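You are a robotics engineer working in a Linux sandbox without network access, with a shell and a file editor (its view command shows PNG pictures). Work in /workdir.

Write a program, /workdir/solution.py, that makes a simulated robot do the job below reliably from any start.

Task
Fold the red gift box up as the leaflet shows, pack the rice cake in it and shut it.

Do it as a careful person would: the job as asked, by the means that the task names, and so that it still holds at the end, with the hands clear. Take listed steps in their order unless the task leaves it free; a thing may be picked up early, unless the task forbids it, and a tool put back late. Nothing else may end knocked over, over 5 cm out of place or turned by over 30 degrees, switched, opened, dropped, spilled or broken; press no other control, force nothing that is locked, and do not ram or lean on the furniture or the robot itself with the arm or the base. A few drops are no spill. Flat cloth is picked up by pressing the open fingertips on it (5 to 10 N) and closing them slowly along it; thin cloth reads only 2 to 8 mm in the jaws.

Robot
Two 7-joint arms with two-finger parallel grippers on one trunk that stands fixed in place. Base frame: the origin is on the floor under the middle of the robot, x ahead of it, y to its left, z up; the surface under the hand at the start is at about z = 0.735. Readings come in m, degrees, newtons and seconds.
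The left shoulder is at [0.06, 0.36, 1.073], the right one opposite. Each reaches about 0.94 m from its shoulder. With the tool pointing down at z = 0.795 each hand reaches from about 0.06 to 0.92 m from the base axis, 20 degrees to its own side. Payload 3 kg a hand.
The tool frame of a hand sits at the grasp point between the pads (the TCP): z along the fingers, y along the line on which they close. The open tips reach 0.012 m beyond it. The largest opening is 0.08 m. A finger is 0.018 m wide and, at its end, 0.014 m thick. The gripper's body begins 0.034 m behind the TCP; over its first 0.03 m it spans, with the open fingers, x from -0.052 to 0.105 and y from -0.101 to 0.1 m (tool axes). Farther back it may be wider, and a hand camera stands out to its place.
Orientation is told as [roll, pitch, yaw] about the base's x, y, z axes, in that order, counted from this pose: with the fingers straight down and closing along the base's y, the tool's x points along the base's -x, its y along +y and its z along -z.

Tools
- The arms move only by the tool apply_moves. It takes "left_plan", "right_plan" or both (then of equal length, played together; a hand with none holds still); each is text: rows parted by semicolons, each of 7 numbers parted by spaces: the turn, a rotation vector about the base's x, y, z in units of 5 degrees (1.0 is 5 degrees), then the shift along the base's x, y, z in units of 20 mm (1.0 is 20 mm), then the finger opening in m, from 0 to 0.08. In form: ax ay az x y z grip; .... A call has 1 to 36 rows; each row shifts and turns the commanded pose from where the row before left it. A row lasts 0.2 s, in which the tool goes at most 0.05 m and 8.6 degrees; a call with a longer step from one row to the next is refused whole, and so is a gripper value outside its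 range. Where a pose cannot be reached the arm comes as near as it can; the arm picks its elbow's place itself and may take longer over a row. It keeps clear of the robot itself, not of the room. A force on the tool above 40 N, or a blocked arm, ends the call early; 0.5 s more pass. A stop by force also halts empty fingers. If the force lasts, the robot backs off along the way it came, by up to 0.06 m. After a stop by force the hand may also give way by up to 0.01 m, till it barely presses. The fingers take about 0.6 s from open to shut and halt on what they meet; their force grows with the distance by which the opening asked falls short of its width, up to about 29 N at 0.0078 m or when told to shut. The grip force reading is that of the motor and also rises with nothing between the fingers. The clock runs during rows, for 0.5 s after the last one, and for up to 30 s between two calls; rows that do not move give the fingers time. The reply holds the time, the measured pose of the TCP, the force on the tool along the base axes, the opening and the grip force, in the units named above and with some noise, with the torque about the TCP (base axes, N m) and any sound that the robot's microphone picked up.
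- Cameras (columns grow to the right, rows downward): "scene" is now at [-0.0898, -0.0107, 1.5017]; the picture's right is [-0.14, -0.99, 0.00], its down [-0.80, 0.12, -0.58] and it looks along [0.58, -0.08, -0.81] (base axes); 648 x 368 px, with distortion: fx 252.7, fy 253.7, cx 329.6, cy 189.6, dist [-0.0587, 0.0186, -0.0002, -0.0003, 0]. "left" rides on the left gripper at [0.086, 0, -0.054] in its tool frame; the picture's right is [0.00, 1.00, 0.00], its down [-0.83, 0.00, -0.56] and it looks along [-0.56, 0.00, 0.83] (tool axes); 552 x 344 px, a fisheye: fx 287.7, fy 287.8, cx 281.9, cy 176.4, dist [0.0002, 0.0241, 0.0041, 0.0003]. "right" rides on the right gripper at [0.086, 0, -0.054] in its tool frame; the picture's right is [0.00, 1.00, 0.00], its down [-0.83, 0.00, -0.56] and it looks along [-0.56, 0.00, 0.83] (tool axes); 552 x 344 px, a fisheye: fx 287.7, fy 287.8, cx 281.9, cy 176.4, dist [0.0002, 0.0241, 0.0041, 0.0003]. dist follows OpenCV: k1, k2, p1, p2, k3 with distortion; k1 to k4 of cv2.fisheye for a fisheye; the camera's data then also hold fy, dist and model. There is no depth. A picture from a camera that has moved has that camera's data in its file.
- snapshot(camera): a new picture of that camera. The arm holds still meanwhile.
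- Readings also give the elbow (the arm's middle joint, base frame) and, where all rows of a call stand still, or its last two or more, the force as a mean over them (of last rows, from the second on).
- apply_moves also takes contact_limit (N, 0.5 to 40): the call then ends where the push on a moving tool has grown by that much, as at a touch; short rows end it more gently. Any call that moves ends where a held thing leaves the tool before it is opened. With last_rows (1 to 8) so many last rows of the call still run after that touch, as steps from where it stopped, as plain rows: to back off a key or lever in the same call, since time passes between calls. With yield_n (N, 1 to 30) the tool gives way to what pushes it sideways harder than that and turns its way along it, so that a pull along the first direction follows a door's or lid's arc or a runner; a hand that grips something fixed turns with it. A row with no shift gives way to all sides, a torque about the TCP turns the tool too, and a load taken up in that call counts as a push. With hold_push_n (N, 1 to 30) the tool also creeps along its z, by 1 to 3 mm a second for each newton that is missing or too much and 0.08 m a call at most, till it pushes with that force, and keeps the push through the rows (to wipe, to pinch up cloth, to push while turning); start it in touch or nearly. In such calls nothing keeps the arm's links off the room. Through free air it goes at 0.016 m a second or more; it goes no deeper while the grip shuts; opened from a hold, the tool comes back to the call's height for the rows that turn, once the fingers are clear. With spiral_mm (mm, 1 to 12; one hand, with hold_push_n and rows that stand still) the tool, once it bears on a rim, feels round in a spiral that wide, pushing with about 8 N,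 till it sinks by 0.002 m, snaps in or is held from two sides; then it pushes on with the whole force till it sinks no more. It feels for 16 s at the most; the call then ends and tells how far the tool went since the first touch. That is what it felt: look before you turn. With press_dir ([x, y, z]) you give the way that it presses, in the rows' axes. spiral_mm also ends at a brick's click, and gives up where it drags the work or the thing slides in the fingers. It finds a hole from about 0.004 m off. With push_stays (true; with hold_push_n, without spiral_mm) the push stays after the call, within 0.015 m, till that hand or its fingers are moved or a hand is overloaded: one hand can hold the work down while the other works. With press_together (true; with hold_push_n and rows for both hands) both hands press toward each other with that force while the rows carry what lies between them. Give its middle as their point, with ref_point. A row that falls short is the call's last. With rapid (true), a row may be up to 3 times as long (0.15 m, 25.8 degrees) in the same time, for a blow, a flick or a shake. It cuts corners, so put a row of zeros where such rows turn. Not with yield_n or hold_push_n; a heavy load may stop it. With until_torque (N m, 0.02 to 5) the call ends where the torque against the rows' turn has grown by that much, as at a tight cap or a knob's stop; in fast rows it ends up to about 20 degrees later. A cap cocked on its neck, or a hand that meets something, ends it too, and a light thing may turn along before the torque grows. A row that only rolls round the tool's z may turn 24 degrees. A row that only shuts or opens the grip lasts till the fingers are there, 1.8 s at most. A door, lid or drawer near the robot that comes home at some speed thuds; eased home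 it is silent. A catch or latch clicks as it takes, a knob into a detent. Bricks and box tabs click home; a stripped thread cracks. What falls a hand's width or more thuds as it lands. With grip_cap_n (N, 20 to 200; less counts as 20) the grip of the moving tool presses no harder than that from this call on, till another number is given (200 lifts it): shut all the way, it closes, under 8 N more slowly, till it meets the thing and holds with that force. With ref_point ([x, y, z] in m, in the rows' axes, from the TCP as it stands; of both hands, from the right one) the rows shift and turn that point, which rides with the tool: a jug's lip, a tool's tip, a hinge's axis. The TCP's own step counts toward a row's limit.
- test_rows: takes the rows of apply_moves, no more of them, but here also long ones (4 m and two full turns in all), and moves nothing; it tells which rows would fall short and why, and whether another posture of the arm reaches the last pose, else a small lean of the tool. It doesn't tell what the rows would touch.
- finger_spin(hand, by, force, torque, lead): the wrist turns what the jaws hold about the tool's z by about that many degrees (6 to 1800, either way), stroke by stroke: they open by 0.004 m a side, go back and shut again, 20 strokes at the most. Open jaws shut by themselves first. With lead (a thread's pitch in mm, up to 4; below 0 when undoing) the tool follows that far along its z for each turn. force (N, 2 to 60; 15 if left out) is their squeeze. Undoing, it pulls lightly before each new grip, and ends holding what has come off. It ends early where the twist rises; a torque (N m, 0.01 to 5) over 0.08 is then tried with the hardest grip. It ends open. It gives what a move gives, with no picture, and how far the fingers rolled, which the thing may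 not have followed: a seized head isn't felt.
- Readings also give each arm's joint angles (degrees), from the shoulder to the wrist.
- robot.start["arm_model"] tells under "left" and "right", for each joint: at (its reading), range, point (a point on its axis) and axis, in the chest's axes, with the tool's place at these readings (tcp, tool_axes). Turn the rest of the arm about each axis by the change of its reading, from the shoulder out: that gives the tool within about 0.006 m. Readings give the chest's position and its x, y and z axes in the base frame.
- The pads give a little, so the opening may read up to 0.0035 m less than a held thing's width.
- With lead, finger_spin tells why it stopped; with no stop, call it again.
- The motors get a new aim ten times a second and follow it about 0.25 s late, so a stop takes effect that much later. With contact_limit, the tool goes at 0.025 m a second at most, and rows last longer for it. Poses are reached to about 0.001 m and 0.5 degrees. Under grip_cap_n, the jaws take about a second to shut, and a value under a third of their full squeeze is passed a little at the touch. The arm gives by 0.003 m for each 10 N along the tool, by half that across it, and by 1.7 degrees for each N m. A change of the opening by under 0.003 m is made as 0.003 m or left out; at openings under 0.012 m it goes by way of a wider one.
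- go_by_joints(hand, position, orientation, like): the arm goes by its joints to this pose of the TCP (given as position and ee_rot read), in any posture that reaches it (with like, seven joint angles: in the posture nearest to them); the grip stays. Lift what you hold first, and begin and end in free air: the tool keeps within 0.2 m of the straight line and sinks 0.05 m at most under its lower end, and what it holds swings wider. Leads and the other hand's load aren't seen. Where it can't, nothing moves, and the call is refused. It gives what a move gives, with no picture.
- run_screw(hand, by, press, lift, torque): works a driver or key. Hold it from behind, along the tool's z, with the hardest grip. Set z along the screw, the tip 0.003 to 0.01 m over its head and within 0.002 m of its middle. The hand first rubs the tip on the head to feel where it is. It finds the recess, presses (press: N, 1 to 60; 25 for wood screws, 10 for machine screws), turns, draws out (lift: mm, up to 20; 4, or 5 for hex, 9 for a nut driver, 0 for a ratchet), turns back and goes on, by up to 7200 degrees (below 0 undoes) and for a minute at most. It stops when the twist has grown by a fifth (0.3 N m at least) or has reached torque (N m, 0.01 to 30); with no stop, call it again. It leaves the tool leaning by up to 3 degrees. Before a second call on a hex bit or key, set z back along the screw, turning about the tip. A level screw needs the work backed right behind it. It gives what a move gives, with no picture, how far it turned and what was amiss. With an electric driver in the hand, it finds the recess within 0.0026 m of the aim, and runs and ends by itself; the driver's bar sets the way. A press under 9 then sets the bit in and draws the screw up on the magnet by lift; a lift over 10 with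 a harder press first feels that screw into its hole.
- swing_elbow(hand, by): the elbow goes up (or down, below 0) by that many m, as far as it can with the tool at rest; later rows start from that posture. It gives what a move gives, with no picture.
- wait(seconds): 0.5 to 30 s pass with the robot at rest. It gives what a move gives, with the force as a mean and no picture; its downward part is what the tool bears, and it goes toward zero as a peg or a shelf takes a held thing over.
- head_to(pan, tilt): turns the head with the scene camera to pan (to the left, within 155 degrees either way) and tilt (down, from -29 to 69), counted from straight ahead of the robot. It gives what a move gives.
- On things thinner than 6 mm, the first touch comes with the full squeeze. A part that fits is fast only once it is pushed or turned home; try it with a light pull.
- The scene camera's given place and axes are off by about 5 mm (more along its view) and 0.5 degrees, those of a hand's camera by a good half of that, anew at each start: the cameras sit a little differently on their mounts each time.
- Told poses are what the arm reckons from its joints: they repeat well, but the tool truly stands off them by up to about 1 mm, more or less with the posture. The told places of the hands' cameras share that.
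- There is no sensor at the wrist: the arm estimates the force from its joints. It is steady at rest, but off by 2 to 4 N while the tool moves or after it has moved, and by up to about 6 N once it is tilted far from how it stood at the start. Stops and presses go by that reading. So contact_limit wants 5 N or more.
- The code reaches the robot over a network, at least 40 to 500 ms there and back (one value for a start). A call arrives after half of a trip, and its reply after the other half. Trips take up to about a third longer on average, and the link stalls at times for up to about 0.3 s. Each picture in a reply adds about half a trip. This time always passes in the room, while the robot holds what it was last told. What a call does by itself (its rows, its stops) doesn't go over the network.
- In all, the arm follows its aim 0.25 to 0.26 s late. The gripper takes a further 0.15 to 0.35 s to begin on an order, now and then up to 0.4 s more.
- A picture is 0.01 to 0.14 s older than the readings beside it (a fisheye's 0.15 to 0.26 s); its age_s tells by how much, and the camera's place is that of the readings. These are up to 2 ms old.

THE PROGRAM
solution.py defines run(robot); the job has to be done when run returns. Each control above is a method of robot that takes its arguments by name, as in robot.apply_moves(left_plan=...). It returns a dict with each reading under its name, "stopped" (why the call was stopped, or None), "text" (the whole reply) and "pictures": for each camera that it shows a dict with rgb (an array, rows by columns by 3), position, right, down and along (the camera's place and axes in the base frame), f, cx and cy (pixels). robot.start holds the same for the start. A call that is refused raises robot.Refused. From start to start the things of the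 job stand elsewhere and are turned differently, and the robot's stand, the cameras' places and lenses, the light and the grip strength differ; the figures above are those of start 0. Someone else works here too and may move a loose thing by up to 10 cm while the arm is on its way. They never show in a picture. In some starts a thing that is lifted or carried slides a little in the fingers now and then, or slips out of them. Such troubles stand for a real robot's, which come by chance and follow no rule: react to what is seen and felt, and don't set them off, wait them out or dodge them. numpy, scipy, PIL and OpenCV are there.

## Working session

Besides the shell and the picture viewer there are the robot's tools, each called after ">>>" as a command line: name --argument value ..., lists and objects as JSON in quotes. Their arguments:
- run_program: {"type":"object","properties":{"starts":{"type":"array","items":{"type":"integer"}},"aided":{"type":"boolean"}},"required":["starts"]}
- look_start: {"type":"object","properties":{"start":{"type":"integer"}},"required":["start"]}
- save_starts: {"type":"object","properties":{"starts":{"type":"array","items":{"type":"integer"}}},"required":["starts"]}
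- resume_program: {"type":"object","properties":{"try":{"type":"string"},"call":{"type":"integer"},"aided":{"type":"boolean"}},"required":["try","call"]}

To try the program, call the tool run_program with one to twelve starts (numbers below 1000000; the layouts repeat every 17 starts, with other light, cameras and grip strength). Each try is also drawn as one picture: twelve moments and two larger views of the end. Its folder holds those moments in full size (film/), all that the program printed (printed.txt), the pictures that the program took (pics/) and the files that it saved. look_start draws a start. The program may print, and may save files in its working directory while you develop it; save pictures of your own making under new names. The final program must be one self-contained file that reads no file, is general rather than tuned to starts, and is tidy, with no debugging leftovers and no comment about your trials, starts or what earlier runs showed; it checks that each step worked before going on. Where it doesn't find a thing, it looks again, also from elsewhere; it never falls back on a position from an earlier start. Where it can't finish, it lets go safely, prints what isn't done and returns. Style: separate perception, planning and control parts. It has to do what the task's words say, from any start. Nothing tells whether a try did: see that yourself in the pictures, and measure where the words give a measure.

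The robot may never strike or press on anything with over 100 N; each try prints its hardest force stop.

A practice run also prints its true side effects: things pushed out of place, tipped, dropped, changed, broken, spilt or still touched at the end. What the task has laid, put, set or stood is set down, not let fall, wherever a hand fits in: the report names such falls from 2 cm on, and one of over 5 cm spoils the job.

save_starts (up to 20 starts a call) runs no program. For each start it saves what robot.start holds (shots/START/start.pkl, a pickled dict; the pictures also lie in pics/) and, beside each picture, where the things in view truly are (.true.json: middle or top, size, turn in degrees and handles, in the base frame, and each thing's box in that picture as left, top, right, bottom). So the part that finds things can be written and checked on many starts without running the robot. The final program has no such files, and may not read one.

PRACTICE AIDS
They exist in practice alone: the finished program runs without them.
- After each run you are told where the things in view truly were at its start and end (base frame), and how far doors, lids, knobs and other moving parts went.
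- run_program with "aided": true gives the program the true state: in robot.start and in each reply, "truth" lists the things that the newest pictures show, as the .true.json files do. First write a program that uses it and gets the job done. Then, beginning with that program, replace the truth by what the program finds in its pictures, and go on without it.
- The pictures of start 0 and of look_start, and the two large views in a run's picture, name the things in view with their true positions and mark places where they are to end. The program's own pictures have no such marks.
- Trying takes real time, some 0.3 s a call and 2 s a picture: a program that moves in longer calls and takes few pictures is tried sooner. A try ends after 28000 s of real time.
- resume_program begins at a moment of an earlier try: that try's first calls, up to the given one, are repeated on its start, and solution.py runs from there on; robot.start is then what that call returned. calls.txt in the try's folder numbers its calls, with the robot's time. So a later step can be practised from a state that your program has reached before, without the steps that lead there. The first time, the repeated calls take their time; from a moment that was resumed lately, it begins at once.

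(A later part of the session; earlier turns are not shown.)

```bash
cd /workdir && cat src/d_job.py
```

```text
# ---------------------------------------------------------------------------------------------
# The job, step by step
# ---------------------------------------------------------------------------------------------

PLAIN, MIRRORED = 1, -1  # mirrored, a plan for the right hand and the right side is played by the left hand on the left side
SIDE = {PLAIN: "right", MIRRORED: "left"}
TRIES = 3


class GiveUp(Exception):
    """A step did not work however often it was tried."""


class Job:
    def __init__(self, robot):
        self.arms = Arms(robot)
        self.eyes = Eyes(self.arms)
        self.box = self.board = self.cake = None
        self.moved_last = ()

    # Means that all steps share

    def now(self, side):
        return self.arms.aimed(self.box.frame.mirrored(side))

    def angle(self, crease):
        return self.box.angles[crease]

    def wall_and_lid(self):
        return self.angle("back wall"), self.angle("back wall") + self.angle("lid")

    def expect(self, angles, shift=0):
        self.box = Box(self.box.frame.moved(shift), {**self.box.angles, **angles})

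    def play(self, side, beats, later=(), **options):
        """After a stop, a hand that pinches card goes back to where it began."""
        frame, before = self.box.frame.mirrored(side), self.now(side)
        hands = {hand for each in beats for hand in each.ways}
        pinching = {hand: before[hand] for hand in hands if self.arms.pinches(frame.hand(hand))}
        self.moved_last = [frame.hand(hand) for hand in hands]
        try:
            self.arms.play(frame, beats, later, **options)
        except Trouble:
            if pinching and all(self.arms.pinches(frame.hand(hand)) for hand in pinching):
                self.arms.play(frame, [beat(FOLD, **pinching)])
            raise

    def back_off(self):
        free = [hand for hand in self.moved_last if not self.arms.pinches(hand)]
        if free:
            self.arms.play(GROUND, draw_back(self.arms.aimed(GROUND), free))

    def look(self, changed=()):
        """Measures the box anew; if it is not to be made out, again from farther off."""
        for _ in range(TRIES):
            box = locate_box(self.box, self.eyes.views(), changed)
            if box:
                self.box = box
                return
            self.back_off()
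        raise GiveUp("the box is not to be seen")

    def attempt(self, what, step, *arguments):
        """Repeats a step until it tells that it has worked."""
        for _ in range(TRIES):
            try:
                if step(*arguments):
                    return
                print(f"Trying to {what}: it has not worked yet.")
            except Trouble as trouble:
                print(f"Trying to {what}: {trouble}.")
                self.back_off()
                if self.board:
                    self.look([crease for crease in ("front wall", "back wall", "lid") if 8 < abs(self.angle(crease)) < 80])
        raise GiveUp(f"could not {what}")

    def folded(self, crease, expected, least):
        """Looks whether a crease has been folded far enough."""
        self.expect({crease: expected})
        self.look([crease])
        return (self.angle(crease) - least) * (expected - least) >= 0

    def hold(self, side, hand, plan):
        """Unless the hand pinches card already, it takes hold by the plan."""
        def take():
            self.play(side, plan(self.now(side)))
            if not self.arms.pinches(holder):
                raise Trouble("the jaws are empty")
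            return True
        holder = self.box.frame.mirrored(side).hand(hand)
        if not self.arms.pinches(holder):
            self.attempt("take hold of the box", take)

    def hold_front_wall(self, side=PLAIN):
        self.hold(side, "left", lambda now: take_front_wall(now, self.angle("front wall")))

    def hold_lid(self, low):
        self.hold(MIRRORED, "left", lambda now: take_lid(now, *self.wall_and_lid(), low))

    def regrip_lid(self, low, changed):
        """Lets the box settle on the board before it is measured."""
        self.play(MIRRORED, set_gap(self.now(MIRRORED), "left", 30))
        self.look(changed)
        self.play(MIRRORED, retake_lid(*self.wall_and_lid(), low))

    # Finding things and making room

    def survey(self):
        blank = find_blank(self.eyes.views())
        if not blank:
            pan, tilt = self.arms.reply["head pan, tilt"]
            self.arms.call("head_to", pan=-20 * np.sign(pan), tilt=tilt)
            self.arms.play(GROUND.moved(420, -120), survey(0))
            return False
        self.box, views = blank, []
        for view in (0, 1):
            self.play(PLAIN, survey(view))
            views += self.eyes.views()
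        blank = self.eyes.calibrate(find_blank(views) or blank, views)
        if blank:
            self.box, self.board = blank, find_board(views, blank.frame)
            self.cake = find_cake(views, self.board, self.board.origin, 560)
        return bool(blank)

    def search_cake(self):
        """The left hand looks down where the cake was last seen, then round about."""
        middle = self.cake.centre if self.cake else self.board.to_base((-60, BOARD_HALF[1], 20))
        for u, v in ((0, 0), (-120, 60), (-60, -150), (-140, -330)):
            frame = cake_frame(self.cake or Cake(middle, 90, 0))
            frame = Frame(middle + (u, v, 0), frame.yaw if u == v == 0 else 0)
            self.arms.play(frame, over_cake(self.arms.aimed(frame), 190))
            cake = find_cake(self.eyes.views(), self.board, frame.origin, 260)
            if cake:
                self.cake = cake
                return
        raise GiveUp("the rice cake is not to be seen")

    def make_room(self):
        self.arms.spread_elbows()
        self.attempt("find the flat box", self.survey)
        if not self.cake:
            self.search_cake()
        if not choose_workplace(self.board, self.cake):
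            self.attempt("move the rice cake aside", self.move_cake_aside)

    def move_cake_aside(self):
        place = choose_cake_place(self.board, self.workplace())
        self.play(PLAIN, park(self.now(PLAIN)))
        self.attempt("pick the rice cake up", self.pick_cake)
        self.set_cake_down(place)
        self.search_cake()
        return np.linalg.norm(self.cake.centre - place.centre) < 40

    def workplace(self):
        return choose_workplace(self.board, self.cake) or choose_workplace(self.board) or self.board.moved(-160)

    # Leaflet step 2: front and back wall

    def fold_long_walls(self):
        side = MIRRORED if self.box.frame.yaw > 20 else PLAIN
        self.attempt("slide the blank over the board's edge", self.slide_to_edge)
        self.attempt("fold the front wall", self.fold_front_wall, side)
        self.attempt("fold the back wall", self.fold_back_wall, side)
        self.attempt("bring the box to the workplace", self.carry_box, side)
        if side == MIRRORED:
            self.play(side, let_go_front(self.now(side)))
            self.look()

    def overhang(self):
        return -BOARD_HALF[0] - self.board.from_base(self.box.frame.to_base((-HALF_WIDTH - WALL, 0, 0)))[0]

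    def slide_to_edge(self):
        distance = 24 - self.overhang()
        if distance > 0:
            self.play(PLAIN, slide_forward(distance))
            self.expect({}, -distance)
            self.look()
        return self.overhang() > 12

    def fold_front_wall(self, side):
        self.play(side, ease_back_crease(self.now(side)) + fold_front_wall())
        self.expect({"back wall": 11}, 6)
        return self.folded("front wall", 62, 48)

    def fold_back_wall(self, side):
        self.play(side, hold_side_flap())
        self.play(side, fold_back_wall(self.now(side), self.angle("back wall")))
        self.expect({}, -6)
        return self.folded("back wall", 61, 46)

    def carry_box(self, side):
        self.hold_front_wall(side)
        frame, target = self.box.frame.mirrored(side), self.workplace()
        self.play(side, carry(self.now(side), *frame.from_base(target.origin)[:2], side * (target.yaw - frame.yaw)))
        self.box = self.box._replace(frame=target)
        self.look()
        return np.linalg.norm(self.box.frame.origin - target.origin) < 15 and abs(self.box.frame.yaw - target.yaw) < 6

    # Leaflet steps 3 and 4: ears and outer walls

    def fold_ears_and_flaps(self):
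        for end in ("back", "front"):
            self.attempt(f"fold the right {end} ear", self.fold_ear, PLAIN, end)
        self.attempt("raise the right side", self.raise_side, PLAIN)
        self.expect({"back wall": self.angle("back wall") + 3})
        self.hold_lid(False)
        self.play(PLAIN, let_go_front(self.now(PLAIN)))
        self.look()
        for end in ("front", "back"):
            self.attempt(f"fold the left {end} ear", self.fold_ear, MIRRORED, end)
        self.regrip_lid(False, ["back wall"])
        self.attempt("raise the left side", self.raise_side, MIRRORED)

    def hold_for_side(self, side):
        if side == PLAIN:
            self.hold_front_wall()
        else:
            self.hold_lid(False)

    def fold_ear(self, side, end):
        self.hold_for_side(side)
        self.play(side, fold_ear(1 if end == "back" else -1, self.angle(f"{end} wall") + 1))
        return self.folded(f"{SIDE[side]} {end} ear", 70, 48)

    def raise_side(self, side):
        self.hold_for_side(side)
        self.play(side, raise_side(self.now(side), *{PLAIN: (224, 4), MIRRORED: (98, 6.5)}[side]))
        return self.folded(f"{SIDE[side]} outer wall", 45, 32)

    # Leaflet step 5: inner walls

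    def fold_double_walls(self):
        self.attempt("set the front and back wall upright", self.bar_left_side)
        self.attempt("fold the right double wall", self.fold_double_wall, PLAIN)
        self.hold_lid(True)
        self.lift_bar()
        self.attempt("fold the left double wall", self.fold_double_wall, MIRRORED)

    def bar_left_side(self):
        """The left palm holds the left flap over the ears, and with them both long walls, while the right side is folded."""
        self.hold_lid(False)
        if self.angle("left wall top") > 70:
            self.lift_bar()
        self.attempt("right the back wall", self.right_back_wall)
        self.play(MIRRORED, bar_side(self.now(MIRRORED)))
        self.play(MIRRORED, let_go_lid(self.now(MIRRORED)))
        self.play(PLAIN, park(self.now(PLAIN)))
        self.expect({"front wall": 84, "back wall": 85, "lid": 0, "right outer wall": 18, "left outer wall": 90, "left wall top": 90,
                     "left front ear": 90, "left back ear": 90}, 15)
        self.look(["back wall", "front wall", "right outer wall"])
        return min(self.angle("front wall"), self.angle("back wall")) > 72

    def right_back_wall(self):
        self.hold_lid(False)
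        self.play(MIRRORED, swing_lid(self.now(MIRRORED), 85 - self.angle("back wall")))
        self.expect({"lid": 4}, -5)
        return self.folded("back wall", 80, 66)

    def lift_bar(self):
        self.play(MIRRORED, lift_bar(self.now(MIRRORED)))
        self.expect({"left outer wall": 47, "left wall top": 54, "left front ear": 83})
        self.regrip_lid(True, ["left outer wall"])

    def fold_double_wall(self, side):
        outer, top, inner = (f"{SIDE[side]} {part}" for part in ("outer wall", "wall top", "inner wall"))
        if side == MIRRORED:
            self.hold_lid(True)
        self.play(side, roll_side(self.angle(outer) < 36))
        latched = self.latch(side)
        if latched:
            self.expect({outer: 90, top: 82, inner: 98, f"{SIDE[side]} front ear": 90, f"{SIDE[side]} back ear": 90, "front wall": 88, "back wall": 88})
            if side == MIRRORED:
                self.play(side, let_go_lid(self.now(side)))
        self.play(side, leave_side(self.now(side)))
        self.look([] if latched else [outer, top, inner])
        return latched

    def latch(self, side):
        """The tab lies over its slot when the double wall is squeezed just flat, but a hard squeeze keeps it from going down."""
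        hand, asked, self.arms.heard = SIDE[side], 7.0, ""
        self.play(side, seat_side())
        for _ in range(7):
            self.play(side, squeeze_side(asked, 21))
            gap, grip = self.arms.gap(hand), self.arms.grip(hand)
            if gap < DOUBLE_WALL - 1.5:
                return False
            for stroke in (press_side(asked, 10.5), squeeze_side(asked, 13)):
                if "click" not in self.arms.heard:
                    self.play(side, stroke)
            if "click" in self.arms.heard:
                self.play(side, squeeze_side(0, 20))
                return True
            stiffness = np.clip(grip / max(gap - asked, 0.5), 2, 8)
            asked = max(DOUBLE_WALL - (10 if gap < DOUBLE_WALL + 0.5 else max(12, grip + 3)) / stiffness, 0)
        return False

    # The rice cake

    def open_lid(self):
        self.attempt("fold the left lid wing", self.fold_wing, MIRRORED)
        self.attempt("bend the lid back", self.push_lid_back)
        self.play(PLAIN, leave_side(self.now(PLAIN)))
        self.look()

    def push_lid_back(self):
        self.hold(PLAIN, "right", clamp_side)
        self.play(MIRRORED, push_lid_back(self.now(MIRRORED), self.angle("back wall")))
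        return self.folded("lid", -53, -38)

    def holds_cake(self):
        return self.arms.aim["left"].gap == CAKE_GAP and self.arms.gap("left") > CAKE_GAP + 0.7 and self.arms.grip("left") > 2.5

    def cake_stays(self):
        """Looks whether the cake still lies where the hand is going."""
        before, self.cake = self.cake, find_cake(self.eyes.views(), self.board, self.cake.centre, 200) or self.cake
        return np.linalg.norm(self.cake.centre - before.centre) < 12

    def pick_cake(self):
        self.moved_last = ["left"]
        self.search_cake()
        for _ in range(TRIES):
            frame = cake_frame(self.cake)
            self.arms.play(frame, over_cake(self.arms.aimed(frame), 70))
            if self.cake_stays():
                break
        frame = cake_frame(self.cake)
        self.arms.play(frame, over_cake(self.arms.aimed(frame), 50)[:1])
        self.arms.play(frame, astride_cake(), contact_limit=6)
        if not self.cake_stays():
            raise Trouble("the rice cake has moved")
        self.arms.play(frame, lift_cake())
        if not self.holds_cake():
            self.set_cake_down(self.cake)
        return self.holds_cake()

    def set_cake_down(self, place):
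        frame = cake_frame(place)
        self.arms.play(frame, set_cake_down(self.arms.aimed(frame)))
        self.cake = place

    def pack_cake(self):
        self.attempt("pack the rice cake", self.lay_cake)
        self.play(MIRRORED, park(self.now(MIRRORED)))

    def lay_cake(self):
        if not self.holds_cake():
            self.attempt("pick the rice cake up", self.pick_cake)
        self.play(PLAIN, bring_cake(self.now(PLAIN)), lay_cake())
        if self.holds_cake():
            self.play(PLAIN, lay_cake())
        self.look()
        return cake_is_inside(self.box, self.eyes.views())

    # Leaflet steps 6 and 7: wings, tuck flap and lid

    def fold_lid_flaps(self):
        self.attempt("right the lid", self.right_lid)
        self.attempt("fold the tuck flap", self.fold_tuck)
        self.hold(PLAIN, "left", take_side_wall)
        self.play(MIRRORED, let_go_lid(self.now(MIRRORED)))
        self.look(["lid"])
        self.attempt("fold the right lid wing", self.fold_wing, PLAIN)
        self.play(PLAIN, park(self.now(PLAIN)))
        self.play(MIRRORED, leave_side(self.now(MIRRORED)))
        self.look(["lid"])

    def right_lid(self):
        self.hold_lid(True)
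        self.play(MIRRORED, set_lid(self.now(MIRRORED), *self.wall_and_lid(), [(88, 103), (88, 85)]))
        return self.folded("lid", -2, -15)

    def fold_tuck(self):
        self.hold_lid(True)
        self.play(PLAIN, fold_tuck(*self.wall_and_lid()))
        return self.folded("tuck flap", 66, 48)

    def fold_wing(self, side):
        if side == PLAIN:
            self.hold(PLAIN, "left", take_side_wall)
        else:
            self.hold(PLAIN, "right", clamp_side)
        wall, lid = self.wall_and_lid()
        self.play(side, fold_wing(self.now(side), wall, lid + 3))
        return self.folded(f"{SIDE[side]} lid wing", 74, 52)

    def shut_lid(self):
        self.attempt("shut the lid", self.tuck_lid_in)

    def guide_wings(self):
        wall, lid = self.wall_and_lid()
        self.play(PLAIN, take_wings(wall, lid) + wings_in(wall, lid, 147) + crease_lid(wall))
        self.expect({"left lid wing": 87, "right lid wing": 87, "tuck flap": 63}, -4)
        return self.folded("lid", 35, 24)

    def tuck_lid_in(self):
        if self.angle("lid") < 24:
            self.attempt("guide the wings into the box", self.guide_wings)
        wall, lid = self.wall_and_lid()
        self.play(MIRRORED, hold_wall_top())
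        self.play(MIRRORED, take_ridge(wall, lid) + lower_lid(wall) + tuck_in(wall) + press_lid(59))
        for side in (PLAIN, MIRRORED):
            self.play(side, park(self.now(side)))
        self.expect({"tuck flap": 88}, 5)
        return self.folded("lid", 90, 82)

    def let_go(self):
        if self.holds_cake():
            self.set_cake_down(self.cake)
        now = self.arms.aimed(GROUND)
        self.arms.play(GROUND, [beat(**{hand: now[hand]._replace(gap=max(now[hand].gap, 24)) for hand in HANDS})])
        for _ in range(2):
            self.arms.play(GROUND, draw_back(self.arms.aimed(GROUND), HANDS))


def run(robot):
    job = Job(robot)
    stages = [("finding the things", job.make_room), ("front and back wall", job.fold_long_walls), ("ears and outer walls", job.fold_ears_and_flaps),
              ("inner walls", job.fold_double_walls), ("opening the lid", job.open_lid), ("packing the rice cake", job.pack_cake),
              ("lid wings and tuck flap", job.fold_lid_flaps), ("shutting the lid", job.shut_lid)]
    for index, (_, stage) in enumerate(stages):
        try:
            stage()
        except (GiveUp, Trouble) as reason:
            print(f"Stopped: {reason}. Not done: {', '.join(name for name, _ in stages[index:])}.")
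            with contextlib.suppress(Trouble):
                job.let_go()
            return
    print("The box is folded, packed and shut.")
```

```bash
cd /workdir && cat src/c_plan.py
```

```text
# ---------------------------------------------------------------------------------------------
# Planning
# ---------------------------------------------------------------------------------------------

FRONT, BACK = (-HALF_WIDTH, CARD / 2), (HALF_WIDTH, CARD / 2)  # (u, z) of the two long creases


def attitude(yaw=0.0, back=0.0, side=0.0):
    """Tool axes. At yaw 0 the jaws close along v with the camera in front; the wrist leans to +u by back, to +v by side."""
    return turn("y", back) @ turn("x", -side) @ turn("z", yaw) @ FINGERS_DOWN


def put(spot, point, axes, gap):
    """The pose that brings a spot of the tool to a point."""
    return Pose(np.asarray(point, float) - axes @ np.asarray(spot, float), axes, gap)


def pad(finger, point, axes, gap):
    """The end of the pad of the finger on the tool's +y (1) or -y (-1) side is at the point."""
    return put((0, finger * gap / 2, TIP), point, axes, gap)


def tips(point, axes, gap):
    """The fingertips stand on the point, with their lowest corner at its height."""
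    corners = np.array([(x, y, z) for x, z in ((-9, 8.5), (-5.5, TIP), (5.5, TIP), (9, 8.5))
                        for y in (-gap / 2 - 13, gap / 2 + 13)])
    pose = put((0, 0, TIP), point, axes, gap)
    return shifted(pose, z=point[2] - (corners @ axes[2] + pose.point[2]).min())


def shifted(pose, u=0.0, v=0.0, z=0.0):
    return pose._replace(point=pose.point + (u, v, z))


def drawn_back(pose, distance):
    return pose._replace(point=pose.point - distance * pose.axes[:, 2])


def at_height(pose, z):
    return shifted(pose, z=z - pose.point[2])


def about(crease, radius, elevation, v):
    """A point at that radius from a long crease; elevation counts from +u."""
    c, s = cos_sin(elevation)
    return np.array([crease[0] + radius * c, v, crease[1] + radius * s])


def mirror(pose):
    flip = np.diag([1.0, -1.0, 1.0])
    return Pose(flip @ pose.point, flip @ pose.axes @ flip, pose.gap)


def both(step, way, rows=1):
    """The right hand goes the way, and the left one its mirror image."""
    return beat(step, rows, right=way, left=[mirror(pose) for pose in way])


HAND_ROOM = np.array([(25, 355), (47, 225), (82, 170)])  # corners (u, v) of the room that the left hand needs beside the box


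def cake_clearance(workplace, cake):
    """How far the cake lies from the left hand's room, and from where the hand that takes it would meet the box."""
    hull, middle = workplace.from_base(cake_hull(cake))[:, None, :2], workplace.from_base(cake.centre)[:2]
    return min((hull - HAND_ROOM).max(2).min(), np.linalg.norm(np.maximum(np.abs(middle - (57, 0)) - (108, 100), 0)) - 115)


def choose_workplace(board, cake=None):
    """The place that the arms reach best of those where the box stands on the board, away from the leaflet and from the cake."""
    def fits(place):
        floor = board.from_base(place.to_base([(u, v, 0) for u, v in PANELS["floor"].outline]))
        return ((np.abs(floor[:, :2]) < BOARD_HALF - 15).all() and board.from_base(place.origin)[0] <= -115
                and (cake is None or cake_clearance(place, cake) >= 10))

    def strain(place):
        x, y, _ = place.origin
        return np.hypot(2.5 * (x - 455), y + 160 - 1.5 * max(x - 470, 0))
    places = [GROUND.moved(x, y, yaw=-2) for x in range(410, 541, 5) for y in range(-260, -39, 5) if x <= 490 or y >= -90]
    return min(filter(fits, places), key=strain, default=None)


def choose_cake_place(board, workplace):
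    """On the table along the left edge of the board, no farther off than it takes."""
    cakes = [Cake(board.to_base((u, BOARD_HALF[1] + 65, CAKE_SIZE[2] / 2 - BOARD)), board.yaw, 0) for u in range(-60, 151, 10)]
    return max(cakes, key=lambda cake: min(cake_clearance(workplace, cake), 25))


def draw_back(now, hands):
    return [beat(BRISK, **{hand: shifted(drawn_back(now[hand], 30), z=30) for hand in hands})]


def survey(view):
    """Both hands look down on the blank: first from the front, then from the sides."""
    pose = (tips((20, -150, 240), attitude(back=15), 76), tips((50, -175, 200), attitude(90), 76))[view]
    return [both(FAST, [pose])._replace(free=True)]


def slide_forward(distance):
    """The hands push the far edges of the left lid wing and of the right side flap."""
    def pushers(pushed, z):
        return dict(left=tips((200 - pushed, 110, z), attitude(-90, back=-12), 4), right=tips((57 - pushed, -185, z), attitude(90, back=-12), 4))
    return [fly(**pushers(-8, 60)), beat(BRISK, **pushers(-8, 8)), beat(SLOW, **pushers(-8, -0.6)), beat(7, **pushers(distance, -0.6)),
            beat(BRISK, **pushers(distance - 4, 20)), both(FAST, [tips((-10, -150, 130), attitude(90), 4)])]


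def swung(pose, pivot, axis, angle):
    """The pose after a turn about a line through the pivot."""
    swing = turn(axis, angle)
    return Pose(swing @ (pose.point - pivot) + pivot, swing @ pose.axes, pose.gap)


def wall_grip(angle, v, gap=0, reach=40):
    """Jaws astride the front wall, which stands at that angle from flat."""
    return Pose(about(FRONT, reach, 180 - angle, v), attitude(-90, back=angle - 90), gap)


def front_scoop(u, z, back=-26, side=0):
    return pad(-1, (u, 18, z), attitude(-90, back, side), 24)


def floor_holder(u, z):
    return tips((u, -95, z), attitude(back=30), 76)


def scoop_arc(crease, radius, end):
    start = [front_scoop(-104, -3), front_scoop(-100, 0, -28), front_scoop(-97, 5, -32)]
    arc = [front_scoop(*about(crease, radius, 180 - a, 0)[::2], -32, np.interp(a, (25, 90), (0, 18))) for a in steps(600 / radius, end)]
    return start, arc


def ease_back_crease(now):
    """With the back wall held down, lifting the front edge off the board's step leaves the lid standing clear of the board."""
    start, arc = scoop_arc(BACK, 142, 52)
    down = [shifted(pose, u=-3) for pose in arc[::-1]] + [front_scoop(-110, -3)]
    return [fly(left=[at_height(now["left"], 70), front_scoop(-112, 40)],
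                right=[at_height(now["right"], 60), tips((120, -130, 50), attitude(45, back=15), 76), floor_holder(70, 30)]),
            beat(BRISK, left=front_scoop(-112, 6), right=floor_holder(70, 6)),
            beat(SLOW, left=front_scoop(-112, -3), right=floor_holder(70, -2)),
            beat(SLOW, left=start), beat(BRISK, left=arc), beat(BRISK, left=down),
            beat(BRISK, right=[floor_holder(70, 22), floor_holder(12, 22), floor_holder(12, 6)]), beat(SLOW, right=floor_holder(12, -4.5))]


def fold_front_wall():
    start, arc = scoop_arc(FRONT, 50, 132)
    return [beat(SLOW, left=start), beat(FOLD, left=arc), beat(rows=2),
            beat(BRISK, left=arc[::-1][:7] + [front_scoop(-90, 66, -32, 10)])]


def hold_side_flap():
    def holder(z):
        return tips((-4, 166, z), attitude(-90, side=24), 46)
    return [fly(left=[shifted(holder(90), u=-60, v=-30), holder(40)]), beat(BRISK, left=holder(6)), beat(SLOW, left=holder(-2))]


def fold_back_wall(now, wall):
    """The fingers get under the far edge of the lid and bring it over."""
    def pusher(radius, elevation):
        return put((9, 0, TIP), about(BACK, radius, elevation, 10), attitude(back=18), 76)
    under, above = max(wall - 3, 5), pusher(208, wall + 11)
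    arc = [pusher(196, under)] + [pusher(182, a) for a in steps(under + 11, 140)]
    return [fly(right=[shifted(now["right"], z=35), shifted(above, u=-90, v=-60, z=40), shifted(above, z=25)]),
            beat(BRISK, right=pusher(208, under)),
            beat(FOLD, right=arc[:2]), beat(30, right=arc[2:]), beat(rows=2),
            beat(right=arc[::-1][:6] + [pusher(228, 72)])]


def take_front_wall(now, angle):
    grip = wall_grip(angle, 70, 30, reach=32)
    return [fly(left=[at_height(now["left"], 100), drawn_back(grip, 70)], right=tips((60, -220, 200), attitude(), 76)),
            beat(BRISK, left=grip), beat(left=grip._replace(gap=0))]


def ear_point(end, wall, fold, along, up):
    """A point of the right ear of the front (-1) or back (1) wall: along from its hinge, up from the wall's foot."""
    (cw, sw), (cf, sf) = cos_sin(wall), cos_sin(fold)
    return np.array([end * (HALF_WIDTH + up * cw - along * sf * sw), -95 - along * cf, CARD / 2 + up * sw + along * sf * cw])


def fold_ear(end, wall):
    """The pad of the outer finger meets the free edge of the front (-1) or back (1) ear aslant and sweeps it round."""
    slant = 45 if end > 0 else 35
    axes = attitude(end * slant, back=-10 if end > 0 else 0, side=-6)

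    def pusher(fold):
        along, up = np.interp(fold, (45, 90), (40, 32)), np.interp(fold, (45, 90), (30, 24))
        return pad(-1, ear_point(end, wall, fold, along, up) - (0, 0, 9), axes, 40)
    c, s = cos_sin(slant)
    start = shifted(pusher(0), u=end * 12 * s, v=-12 * c)
    arc = [pusher(fold) for fold in steps(0, 130 if end > 0 else 122, 15)]
    return [fly(right=at_height(start, 95)), beat(BRISK, right=start), beat(FOLD, right=arc), beat(),
            beat(BRISK, right=arc[::-1][:5] + [shifted(arc[3], u=end * 4, v=-4)]), beat(right=at_height(arc[3], 95))]


def carry(now, u, v, yaw):
    return [beat(BRISK, left=shifted(swung(now["left"], np.zeros(3), "z", yaw), u, v))]


def beside(radius, elevation, inward=0.0, z=CARD / 2):
    """A point at that radius from a line along the right side; elevation counts from outward."""
    c, s = cos_sin(elevation)
    return np.array([0, -HALF_LENGTH + inward - radius * c, z + radius * s])


def raise_side(now, pivot, tilt):
    """The left hand tips the box about a line at v = pivot, so that the right one gets a pad under the side flap and folds it up."""
    def scoop(point):
        return pad(-1, point, attitude(side=-27), 44)
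    tipped = swung(now["left"], np.array([0, pivot, 0]), "x", -tilt)
    arc = [scoop(beside(np.interp(a, (20, 90), (112, 100)), a)) for a in steps(16, 106)]
    return [fly(right=[at_height(now["right"], 100), scoop((0, -240, 70))]), beat(BRISK, left=tipped, right=scoop((0, -238, 12))),
            beat(FOLD, right=scoop((0, -217, 14))), beat(FOLD, left=now["left"], right=arc[0]), beat(BRISK, right=arc), beat(),
            beat(BRISK, right=arc[::-1][:5] + [scoop(beside(135, 45))])]


def let_go_front(now):
    opened = now["left"]._replace(gap=30)
    return [beat(left=opened), beat(left=[drawn_back(opened, 50), tips((-20, 230, 170), attitude(-45), 40)])]


def lid_grip(wall, lid, gap, low=False):
    """The left jaws astride the left edge of the lid; they reach past the wing at its upper end."""
    along, v, lean = (62, 85, 45) if low else (70, 80, 50)
    return Pose(on_lid(wall, lid, along, 0, v), attitude(90, back=90 - lid, side=lean), gap)


def take_lid(now, wall, lid, low=False):
    grip = lid_grip(wall, lid, 46, low)
    return [fly(left=[at_height(now["left"], 190), drawn_back(grip, 70)]), beat(BRISK, left=grip), beat(left=grip._replace(gap=0))]


def set_gap(now, hand, gap):
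    return [beat(**{hand: now[hand]._replace(gap=gap)})]


def retake_lid(wall, lid, low):
    return [beat(FOLD, left=lid_grip(wall, lid, 30, low)), beat(left=lid_grip(wall, lid, 0, low))]


def swing_lid(now, angle):
    return [beat(FOLD, left=[swung(now["left"], about(BACK, 0, 0, 0), "y", -a) for a in steps(0, angle)[1:]])]


def let_go_lid(now):
    opened = now["left"]._replace(gap=40)
    return [beat(left=opened), beat(left=drawn_back(opened, 70))]


def palm(u, v, z, lean=10, back=-23):
    """The inner edge of the right palm, where it meets the back of the rear finger, is at the point."""
    return put((-20, -25, -34), (u, v, z), attitude(90, back=back, side=-lean), 0)


def bar_side(now):
    """The palm lays the side flap over while the fingers right the front wall; the wall top then locks both ears.

    The hand leans toward the robot until it is down, or the wall's edge would jam on the finger's sloping back.
    """
    rise = [palm(-88, v, z, 14, 0) for v, z in ((-230, 58), (-204, 58), (-184, 76), (-160, 88), (-125, 88))]
    return [fly(right=[at_height(now["right"], 130), at_height(rise[0], 80)]), beat(BRISK, right=rise), beat(BRISK, right=palm(-98, -100, 86)),
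            beat(FOLD, right=palm(-98, -77, 86)), beat(FOLD, right=palm(-44, -75, 89)), beat(FOLD, right=palm(-42, -72, 69, 5)),
            beat(SLOW, right=[palm(-37, -70, 65, 2, -10), palm(-35, -68, 62, 0, 0), palm(-35, -64, 55, 0, 0)]), beat()]


def lift_bar(now):
    return [beat(FOLD, right=shifted(now["right"], u=-12, z=3)), beat(BRISK, right=[palm(-64, -90, 100, 8, 0), palm(-75, -170, 130, 8, 0)])]


ROLL_U = -15


def side_jaws(inward, z, side, gap):
    return put((0, 0, TIP), beside(0, 0, inward, z) + (ROLL_U, 0, 0), attitude(side=side), gap)


def roll_side(pinned):
    """The back of the inner finger rolls the flap over the ears, until the jaws stand astride the double wall.

    A flap that the ears pin down is first lifted with the jaws shut, so that the outer finger clears the board.
    """
    def pusher(point, lean=15, gap=64):
        return put((0, gap / 2 + 13, TIP), point + (ROLL_U, 0, 0), attitude(side=-lean), gap)
    if pinned:
        rise = [pusher(beside(np.interp(a, (20, 55), (116, 104)), a), np.interp(a, (30, 70), (30, 15)), 0) for a in steps(7, 70, 9)]
        lift = [beat(FOLD, right=rise[:3]), beat(BRISK, right=rise[3:]), beat(right=pusher(beside(104, 74)), rows=3)]
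    else:
        rise = [pusher(beside(104, a)) for a in steps(30, 74)]
        lift = [beat(BRISK, right=rise)]
    over = [pusher(beside(np.interp(a, (90, 180), (44, 50)), a, 3.4, 62)) for a in steps(100, 180, 20)]
    return [fly(right=[at_height(shifted(rise[0], v=-34), 150), shifted(rise[0], v=-24)]), *lift, beat(BRISK, right=pusher(beside(104, 88))),
            beat(FOLD, right=over), beat(right=side_jaws(15, 47, -13, 48), rows=3),
            beat(FOLD, right=[side_jaws(17, 38, -10, 48), side_jaws(14, 22, 0, 48)])]


DOUBLE_WALL = 9.3


def seat_side():
    return [beat(FOLD, right=side_jaws(5, 22, 0, 24), rows=3)]


def squeeze_side(gap, z=22):
    """The jaws swing the inner wall up against the ears, which brings its tab over the slot."""
    return [beat(SLOW, right=side_jaws(4, z, 0, 15)), beat(right=side_jaws(4, z, 0, gap)), beat(rows=2)]


def press_side(gap, z):
    """The palm comes down on the wall top."""
    return [beat(2, right=side_jaws(4, z, 0, gap)), beat(rows=2)]


def clamp_side(now):
    grip = side_jaws(4, 26, 0, 32)
    return [fly(right=[tips((-10, -220, 150), attitude(40, side=-25), 32), shifted(drawn_back(grip, 80), u=-15, v=-50), drawn_back(grip, 60)]), beat(BRISK, right=grip), beat(right=grip._replace(gap=0))]


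def leave_side(now):
    opened = now["right"]._replace(gap=24)
    return [beat(right=opened), beat(BRISK, right=drawn_back(opened, 50)), beat(right=[shifted(drawn_back(opened, 80), v=-60), PARKED])]


def on_lid(wall, lid, along, depth, v):
    """A point along the lid from its hinge and at a depth in front of its inner face; lid counts from +u."""
    c, s = cos_sin(lid)
    return about(BACK, WALL, wall, v) + (along * c - depth * s, 0, along * s + depth * c)


PARKED = tips((0, -240, 170), attitude(70, side=-25), 40)


def park(now):
    return [beat(right=[at_height(now["right"], max(now["right"].point[2], 150)), PARKED])]


def push_lid_back(now, wall):
    def pusher(lid, depth=0):
        return put((-9, 0, TIP), on_lid(wall, lid, 116, depth, -60), attitude(), 0)
    arc = [pusher(lid) for lid in steps(wall, -12)]
    start = pusher(wall, 24)
    return [fly(right=[at_height(now["right"], 230), at_height(start, 230)]), beat(BRISK, right=start), beat(BRISK, right=arc), beat(),
            beat(BRISK, right=[pusher(lid) for lid in steps(0, 60)] + [pusher(60, 30)]), beat(right=[shifted(pusher(60, 30), v=-130), PARKED])]


def set_lid(now, wall, lid, stages):
    """The left hand, which holds the lid, takes the back wall and the lid through the stages, each a pair of angles."""
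    def moved(to_wall, to_lid):
        pose = swung(now["left"], on_lid(wall, lid, 0, 0, 0), "y", lid - to_lid)
        return shifted(pose, *(on_lid(to_wall, lid, 0, 0, 0) - on_lid(wall, lid, 0, 0, 0)))
    stages = np.array([(wall, lid), *stages])
    return [beat(FOLD, left=[moved(*angles) for angles in np.linspace(a, b, 6)[1:]]) for a, b in zip(stages, stages[1:])]


CAKE_GAP, CAKE_GRIP_HEIGHT = 34.2, 6  # the gap asked gives a grip that holds the cake without denting it


def cake_frame(cake):
    """At the middle of the cake with v along it, whichever way round suits the left wrist."""
    return Frame(cake.centre, (cake.yaw + 165) % 180 - 75)


def cake_jaws(z, gap):
    return Pose(np.array([0.0, 0.0, z]), attitude(-90), gap)


def over_cake(now, z):
    return [fly(left=[at_height(now["left"], max(now["left"].point[2], z)), cake_jaws(z, 72)])]


def astride_cake():
    return [beat(SLOW + 1, left=cake_jaws(CAKE_GRIP_HEIGHT, 72))]


def lift_cake():
    return [beat(left=cake_jaws(CAKE_GRIP_HEIGHT, CAKE_GAP)), beat(rows=3), beat(FOLD, left=cake_jaws(26, CAKE_GAP))]


def set_cake_down(now):
    return [beat(30, left=[at_height(now["left"], 70), cake_jaws(70, CAKE_GAP)]), beat(FOLD, left=cake_jaws(CAKE_GRIP_HEIGHT + 2, CAKE_GAP)),
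            beat(left=cake_jaws(CAKE_GRIP_HEIGHT + 2, 60)), beat(BRISK, left=cake_jaws(110, 60))]


CAKE_LOW = Pose(np.array([7, 0, 45.0]), attitude(-90, back=-14), CAKE_GAP)


def bring_cake(now):
    """The hand leans toward the robot to clear the lid."""
    return [beat(BRISK, left=at_height(now["left"], 130)), beat(30, left=shifted(CAKE_LOW, u=-10, z=85))]


def lay_cake():
    """The hand goes down as far as the fingers fit between the walls."""
    opened = CAKE_LOW._replace(gap=48)
    return [beat(BRISK, left=shifted(CAKE_LOW, z=40)), beat(FOLD, left=CAKE_LOW), beat(left=opened), beat(BRISK, left=shifted(opened, u=-10, z=90))]


def fold_wing(now, wall, lid):
    """The rear finger, reaching in from the side, sweeps the right wing round."""
    def pusher(depth, v):
        return put((-7, -30, TIP), on_lid(wall, lid, 54, depth, v), attitude(90, back=90 - lid, side=-52), 60)
    start = pusher(-25, -124)
    arc = [pusher(*spot) for spot in ((-3, -124), (18, -118), (32, -105), (38, -88), (35, -72), (30, -58))]
    clear = drawn_back(now["right"], 60)
    return [fly(right=[clear, tips((clear.point[0], -170, 170), attitude(45, side=-25), 60), drawn_back(start, 50)]), beat(BRISK, right=start), beat(FOLD, right=arc), beat(),
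            beat(BRISK, right=[arc[4], arc[3], pusher(36, -125)]), beat(right=drawn_back(pusher(36, -125), 50))]


def on_tuck(wall, lid, fold, radius, v):
    """A point on the outside of the tuck flap."""
    c, s = cos_sin(fold)
    return on_lid(wall, lid, LID + radius * c + CARD / 2 * s, radius * s - CARD / 2 * c, v)


def fold_tuck(wall, lid):
    """The front finger sweeps the tuck flap over; the other one stays behind the lid."""
    def pusher(fold):
        behind = np.interp(lid + fold, (150, 190), (13, 0))
        return put((0, -38 - behind, TIP), on_tuck(wall, lid, fold, 38, 30), attitude(-90), 76)
    arc = [pusher(fold) for fold in steps(0, 130, 15)]
    start = shifted(arc[0], u=14)
    return [fly(left=[shifted(start, v=150, z=50), shifted(start, z=50)]), beat(BRISK, left=start), beat(FOLD, left=arc), beat(),
            beat(BRISK, left=[pusher(100), pusher(70), shifted(pusher(70), z=25)])]


def take_side_wall(now):
    grip = Pose(np.array([-31, 95, 51.0]), attitude(back=-26), 28)
    return [fly(left=[shifted(now["left"], u=-40, v=110), drawn_back(grip, 110), drawn_back(grip, 50)]), beat(BRISK, left=grip), beat(left=grip._replace(gap=0))]


def wing_jaws(wall, lid, outward=0.0):
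    """The right hand is astride the lid's right edge: the outer fingertip presses the wing in, the inner one lies on the lid."""
    axes = turn("y", 0.45 * (90 - lid)) @ turn("z", -45) @ attitude(back=45)
    return pad(-1, on_lid(wall, lid, 58, 22, -84 - outward), axes, 35)


def take_wings(wall, lid):
    near = wing_jaws(wall, lid, 22)
    return [both(FAST, [drawn_back(near, 50)])._replace(free=True), both(BRISK, [near]), both(SLOW, [wing_jaws(wall, lid)])]


def wings_in(wall, start, end):
    return [both(SLOW + 2, [wing_jaws(wall, lid) for lid in steps(start, end, 8)[1:]])]


def crease_lid(wall):
    """The outer fingers pass outside the walls while the inner ones push the lid on, so that it stays down far enough to keep the wings in."""
    def jaws(lid, outward):
        pose = wing_jaws(wall, 147, outward)
        return shifted(pose, *(on_lid(wall, lid, 62, 0, 0) - on_lid(wall, 147, 62, 0, 0)))
    return [both(SLOW + 2, [jaws(147, 20), jaws(158, 26), jaws(166, 26)]), both(FOLD, [jaws(lid, 26) for lid in (150, 135, 120)]),
            both(FAST, [drawn_back(jaws(115, 30), 50)])]


def hold_wall_top():
    def holder(z):
        return put((5.5, 0, TIP), (-8, 102.5, z), attitude(-90, side=22), 40)
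    return [fly(left=shifted(holder(100), v=25)), beat(BRISK, left=holder(68)), beat(3, left=holder(54.5))]


RIDGE_GAP, RIDGE_LEAN = 31, 28


def ridge_jaws(wall, lid, fold, lean, gap, radius=38):
    """The right hand is astride the ridge between lid and tuck flap, with its front pad's end on the flap."""
    return pad(1, on_tuck(wall, lid, fold, radius, 5), attitude(90, back=-lean, side=-15), gap)


def take_ridge(wall, lid):
    """The front finger comes down on the tuck flap and folds it under the lid."""
    start = ridge_jaws(wall, lid, 64, RIDGE_LEAN, 56)
    arc = [ridge_jaws(wall, *angles, RIDGE_LEAN, 56) for angles in ((lid + 4, 80), (138, 95), (141, 110), (144, 122))]
    return [fly(right=drawn_back(start, 50)), beat(BRISK, right=drawn_back(start, 8)), beat(SLOW, right=[start, *arc])]


def lower_lid(wall):
    return [beat(SLOW, 2, right=ridge_jaws(wall, 146, 123, RIDGE_LEAN, 44)), beat(SLOW, 2, right=ridge_jaws(wall, 148, 124, RIDGE_LEAN, RIDGE_GAP)),
            beat(SLOW, right=ridge_jaws(wall, 153, 124, RIDGE_LEAN, RIDGE_GAP))]


def tuck_in(wall):
    """The front finger stays over the front wall and guides the flap in, while the hand rocks back and its rear finger pushes the lid down."""
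    def jaws(lid, fold, lean):
        radius = (RIDGE_GAP * cos_sin(180 - lid + lean)[1] - CARD / 2) / cos_sin(fold)[1]
        return ridge_jaws(wall, lid, fold, lean, RIDGE_GAP, radius)
    return [beat(SLOW, right=[jaws(*stage) for stage in ((158, 116, 24), (163, 106, 15), (168, 99, 6), (174, 94, -4))])]


def press_lid(z):
    """Without leaving the lid, the fingertips slide to its front edge and press it home."""
    def presser(u, z):
        return tips((u, 5, z), attitude(90, side=-15), RIDGE_GAP)
    return [beat(2, right=presser(-22, 64)), beat(2, right=presser(-22, z)), beat(rows=2), beat(SLOW, right=presser(-22, 68)), beat(BRISK, right=presser(-22, 110))]
```

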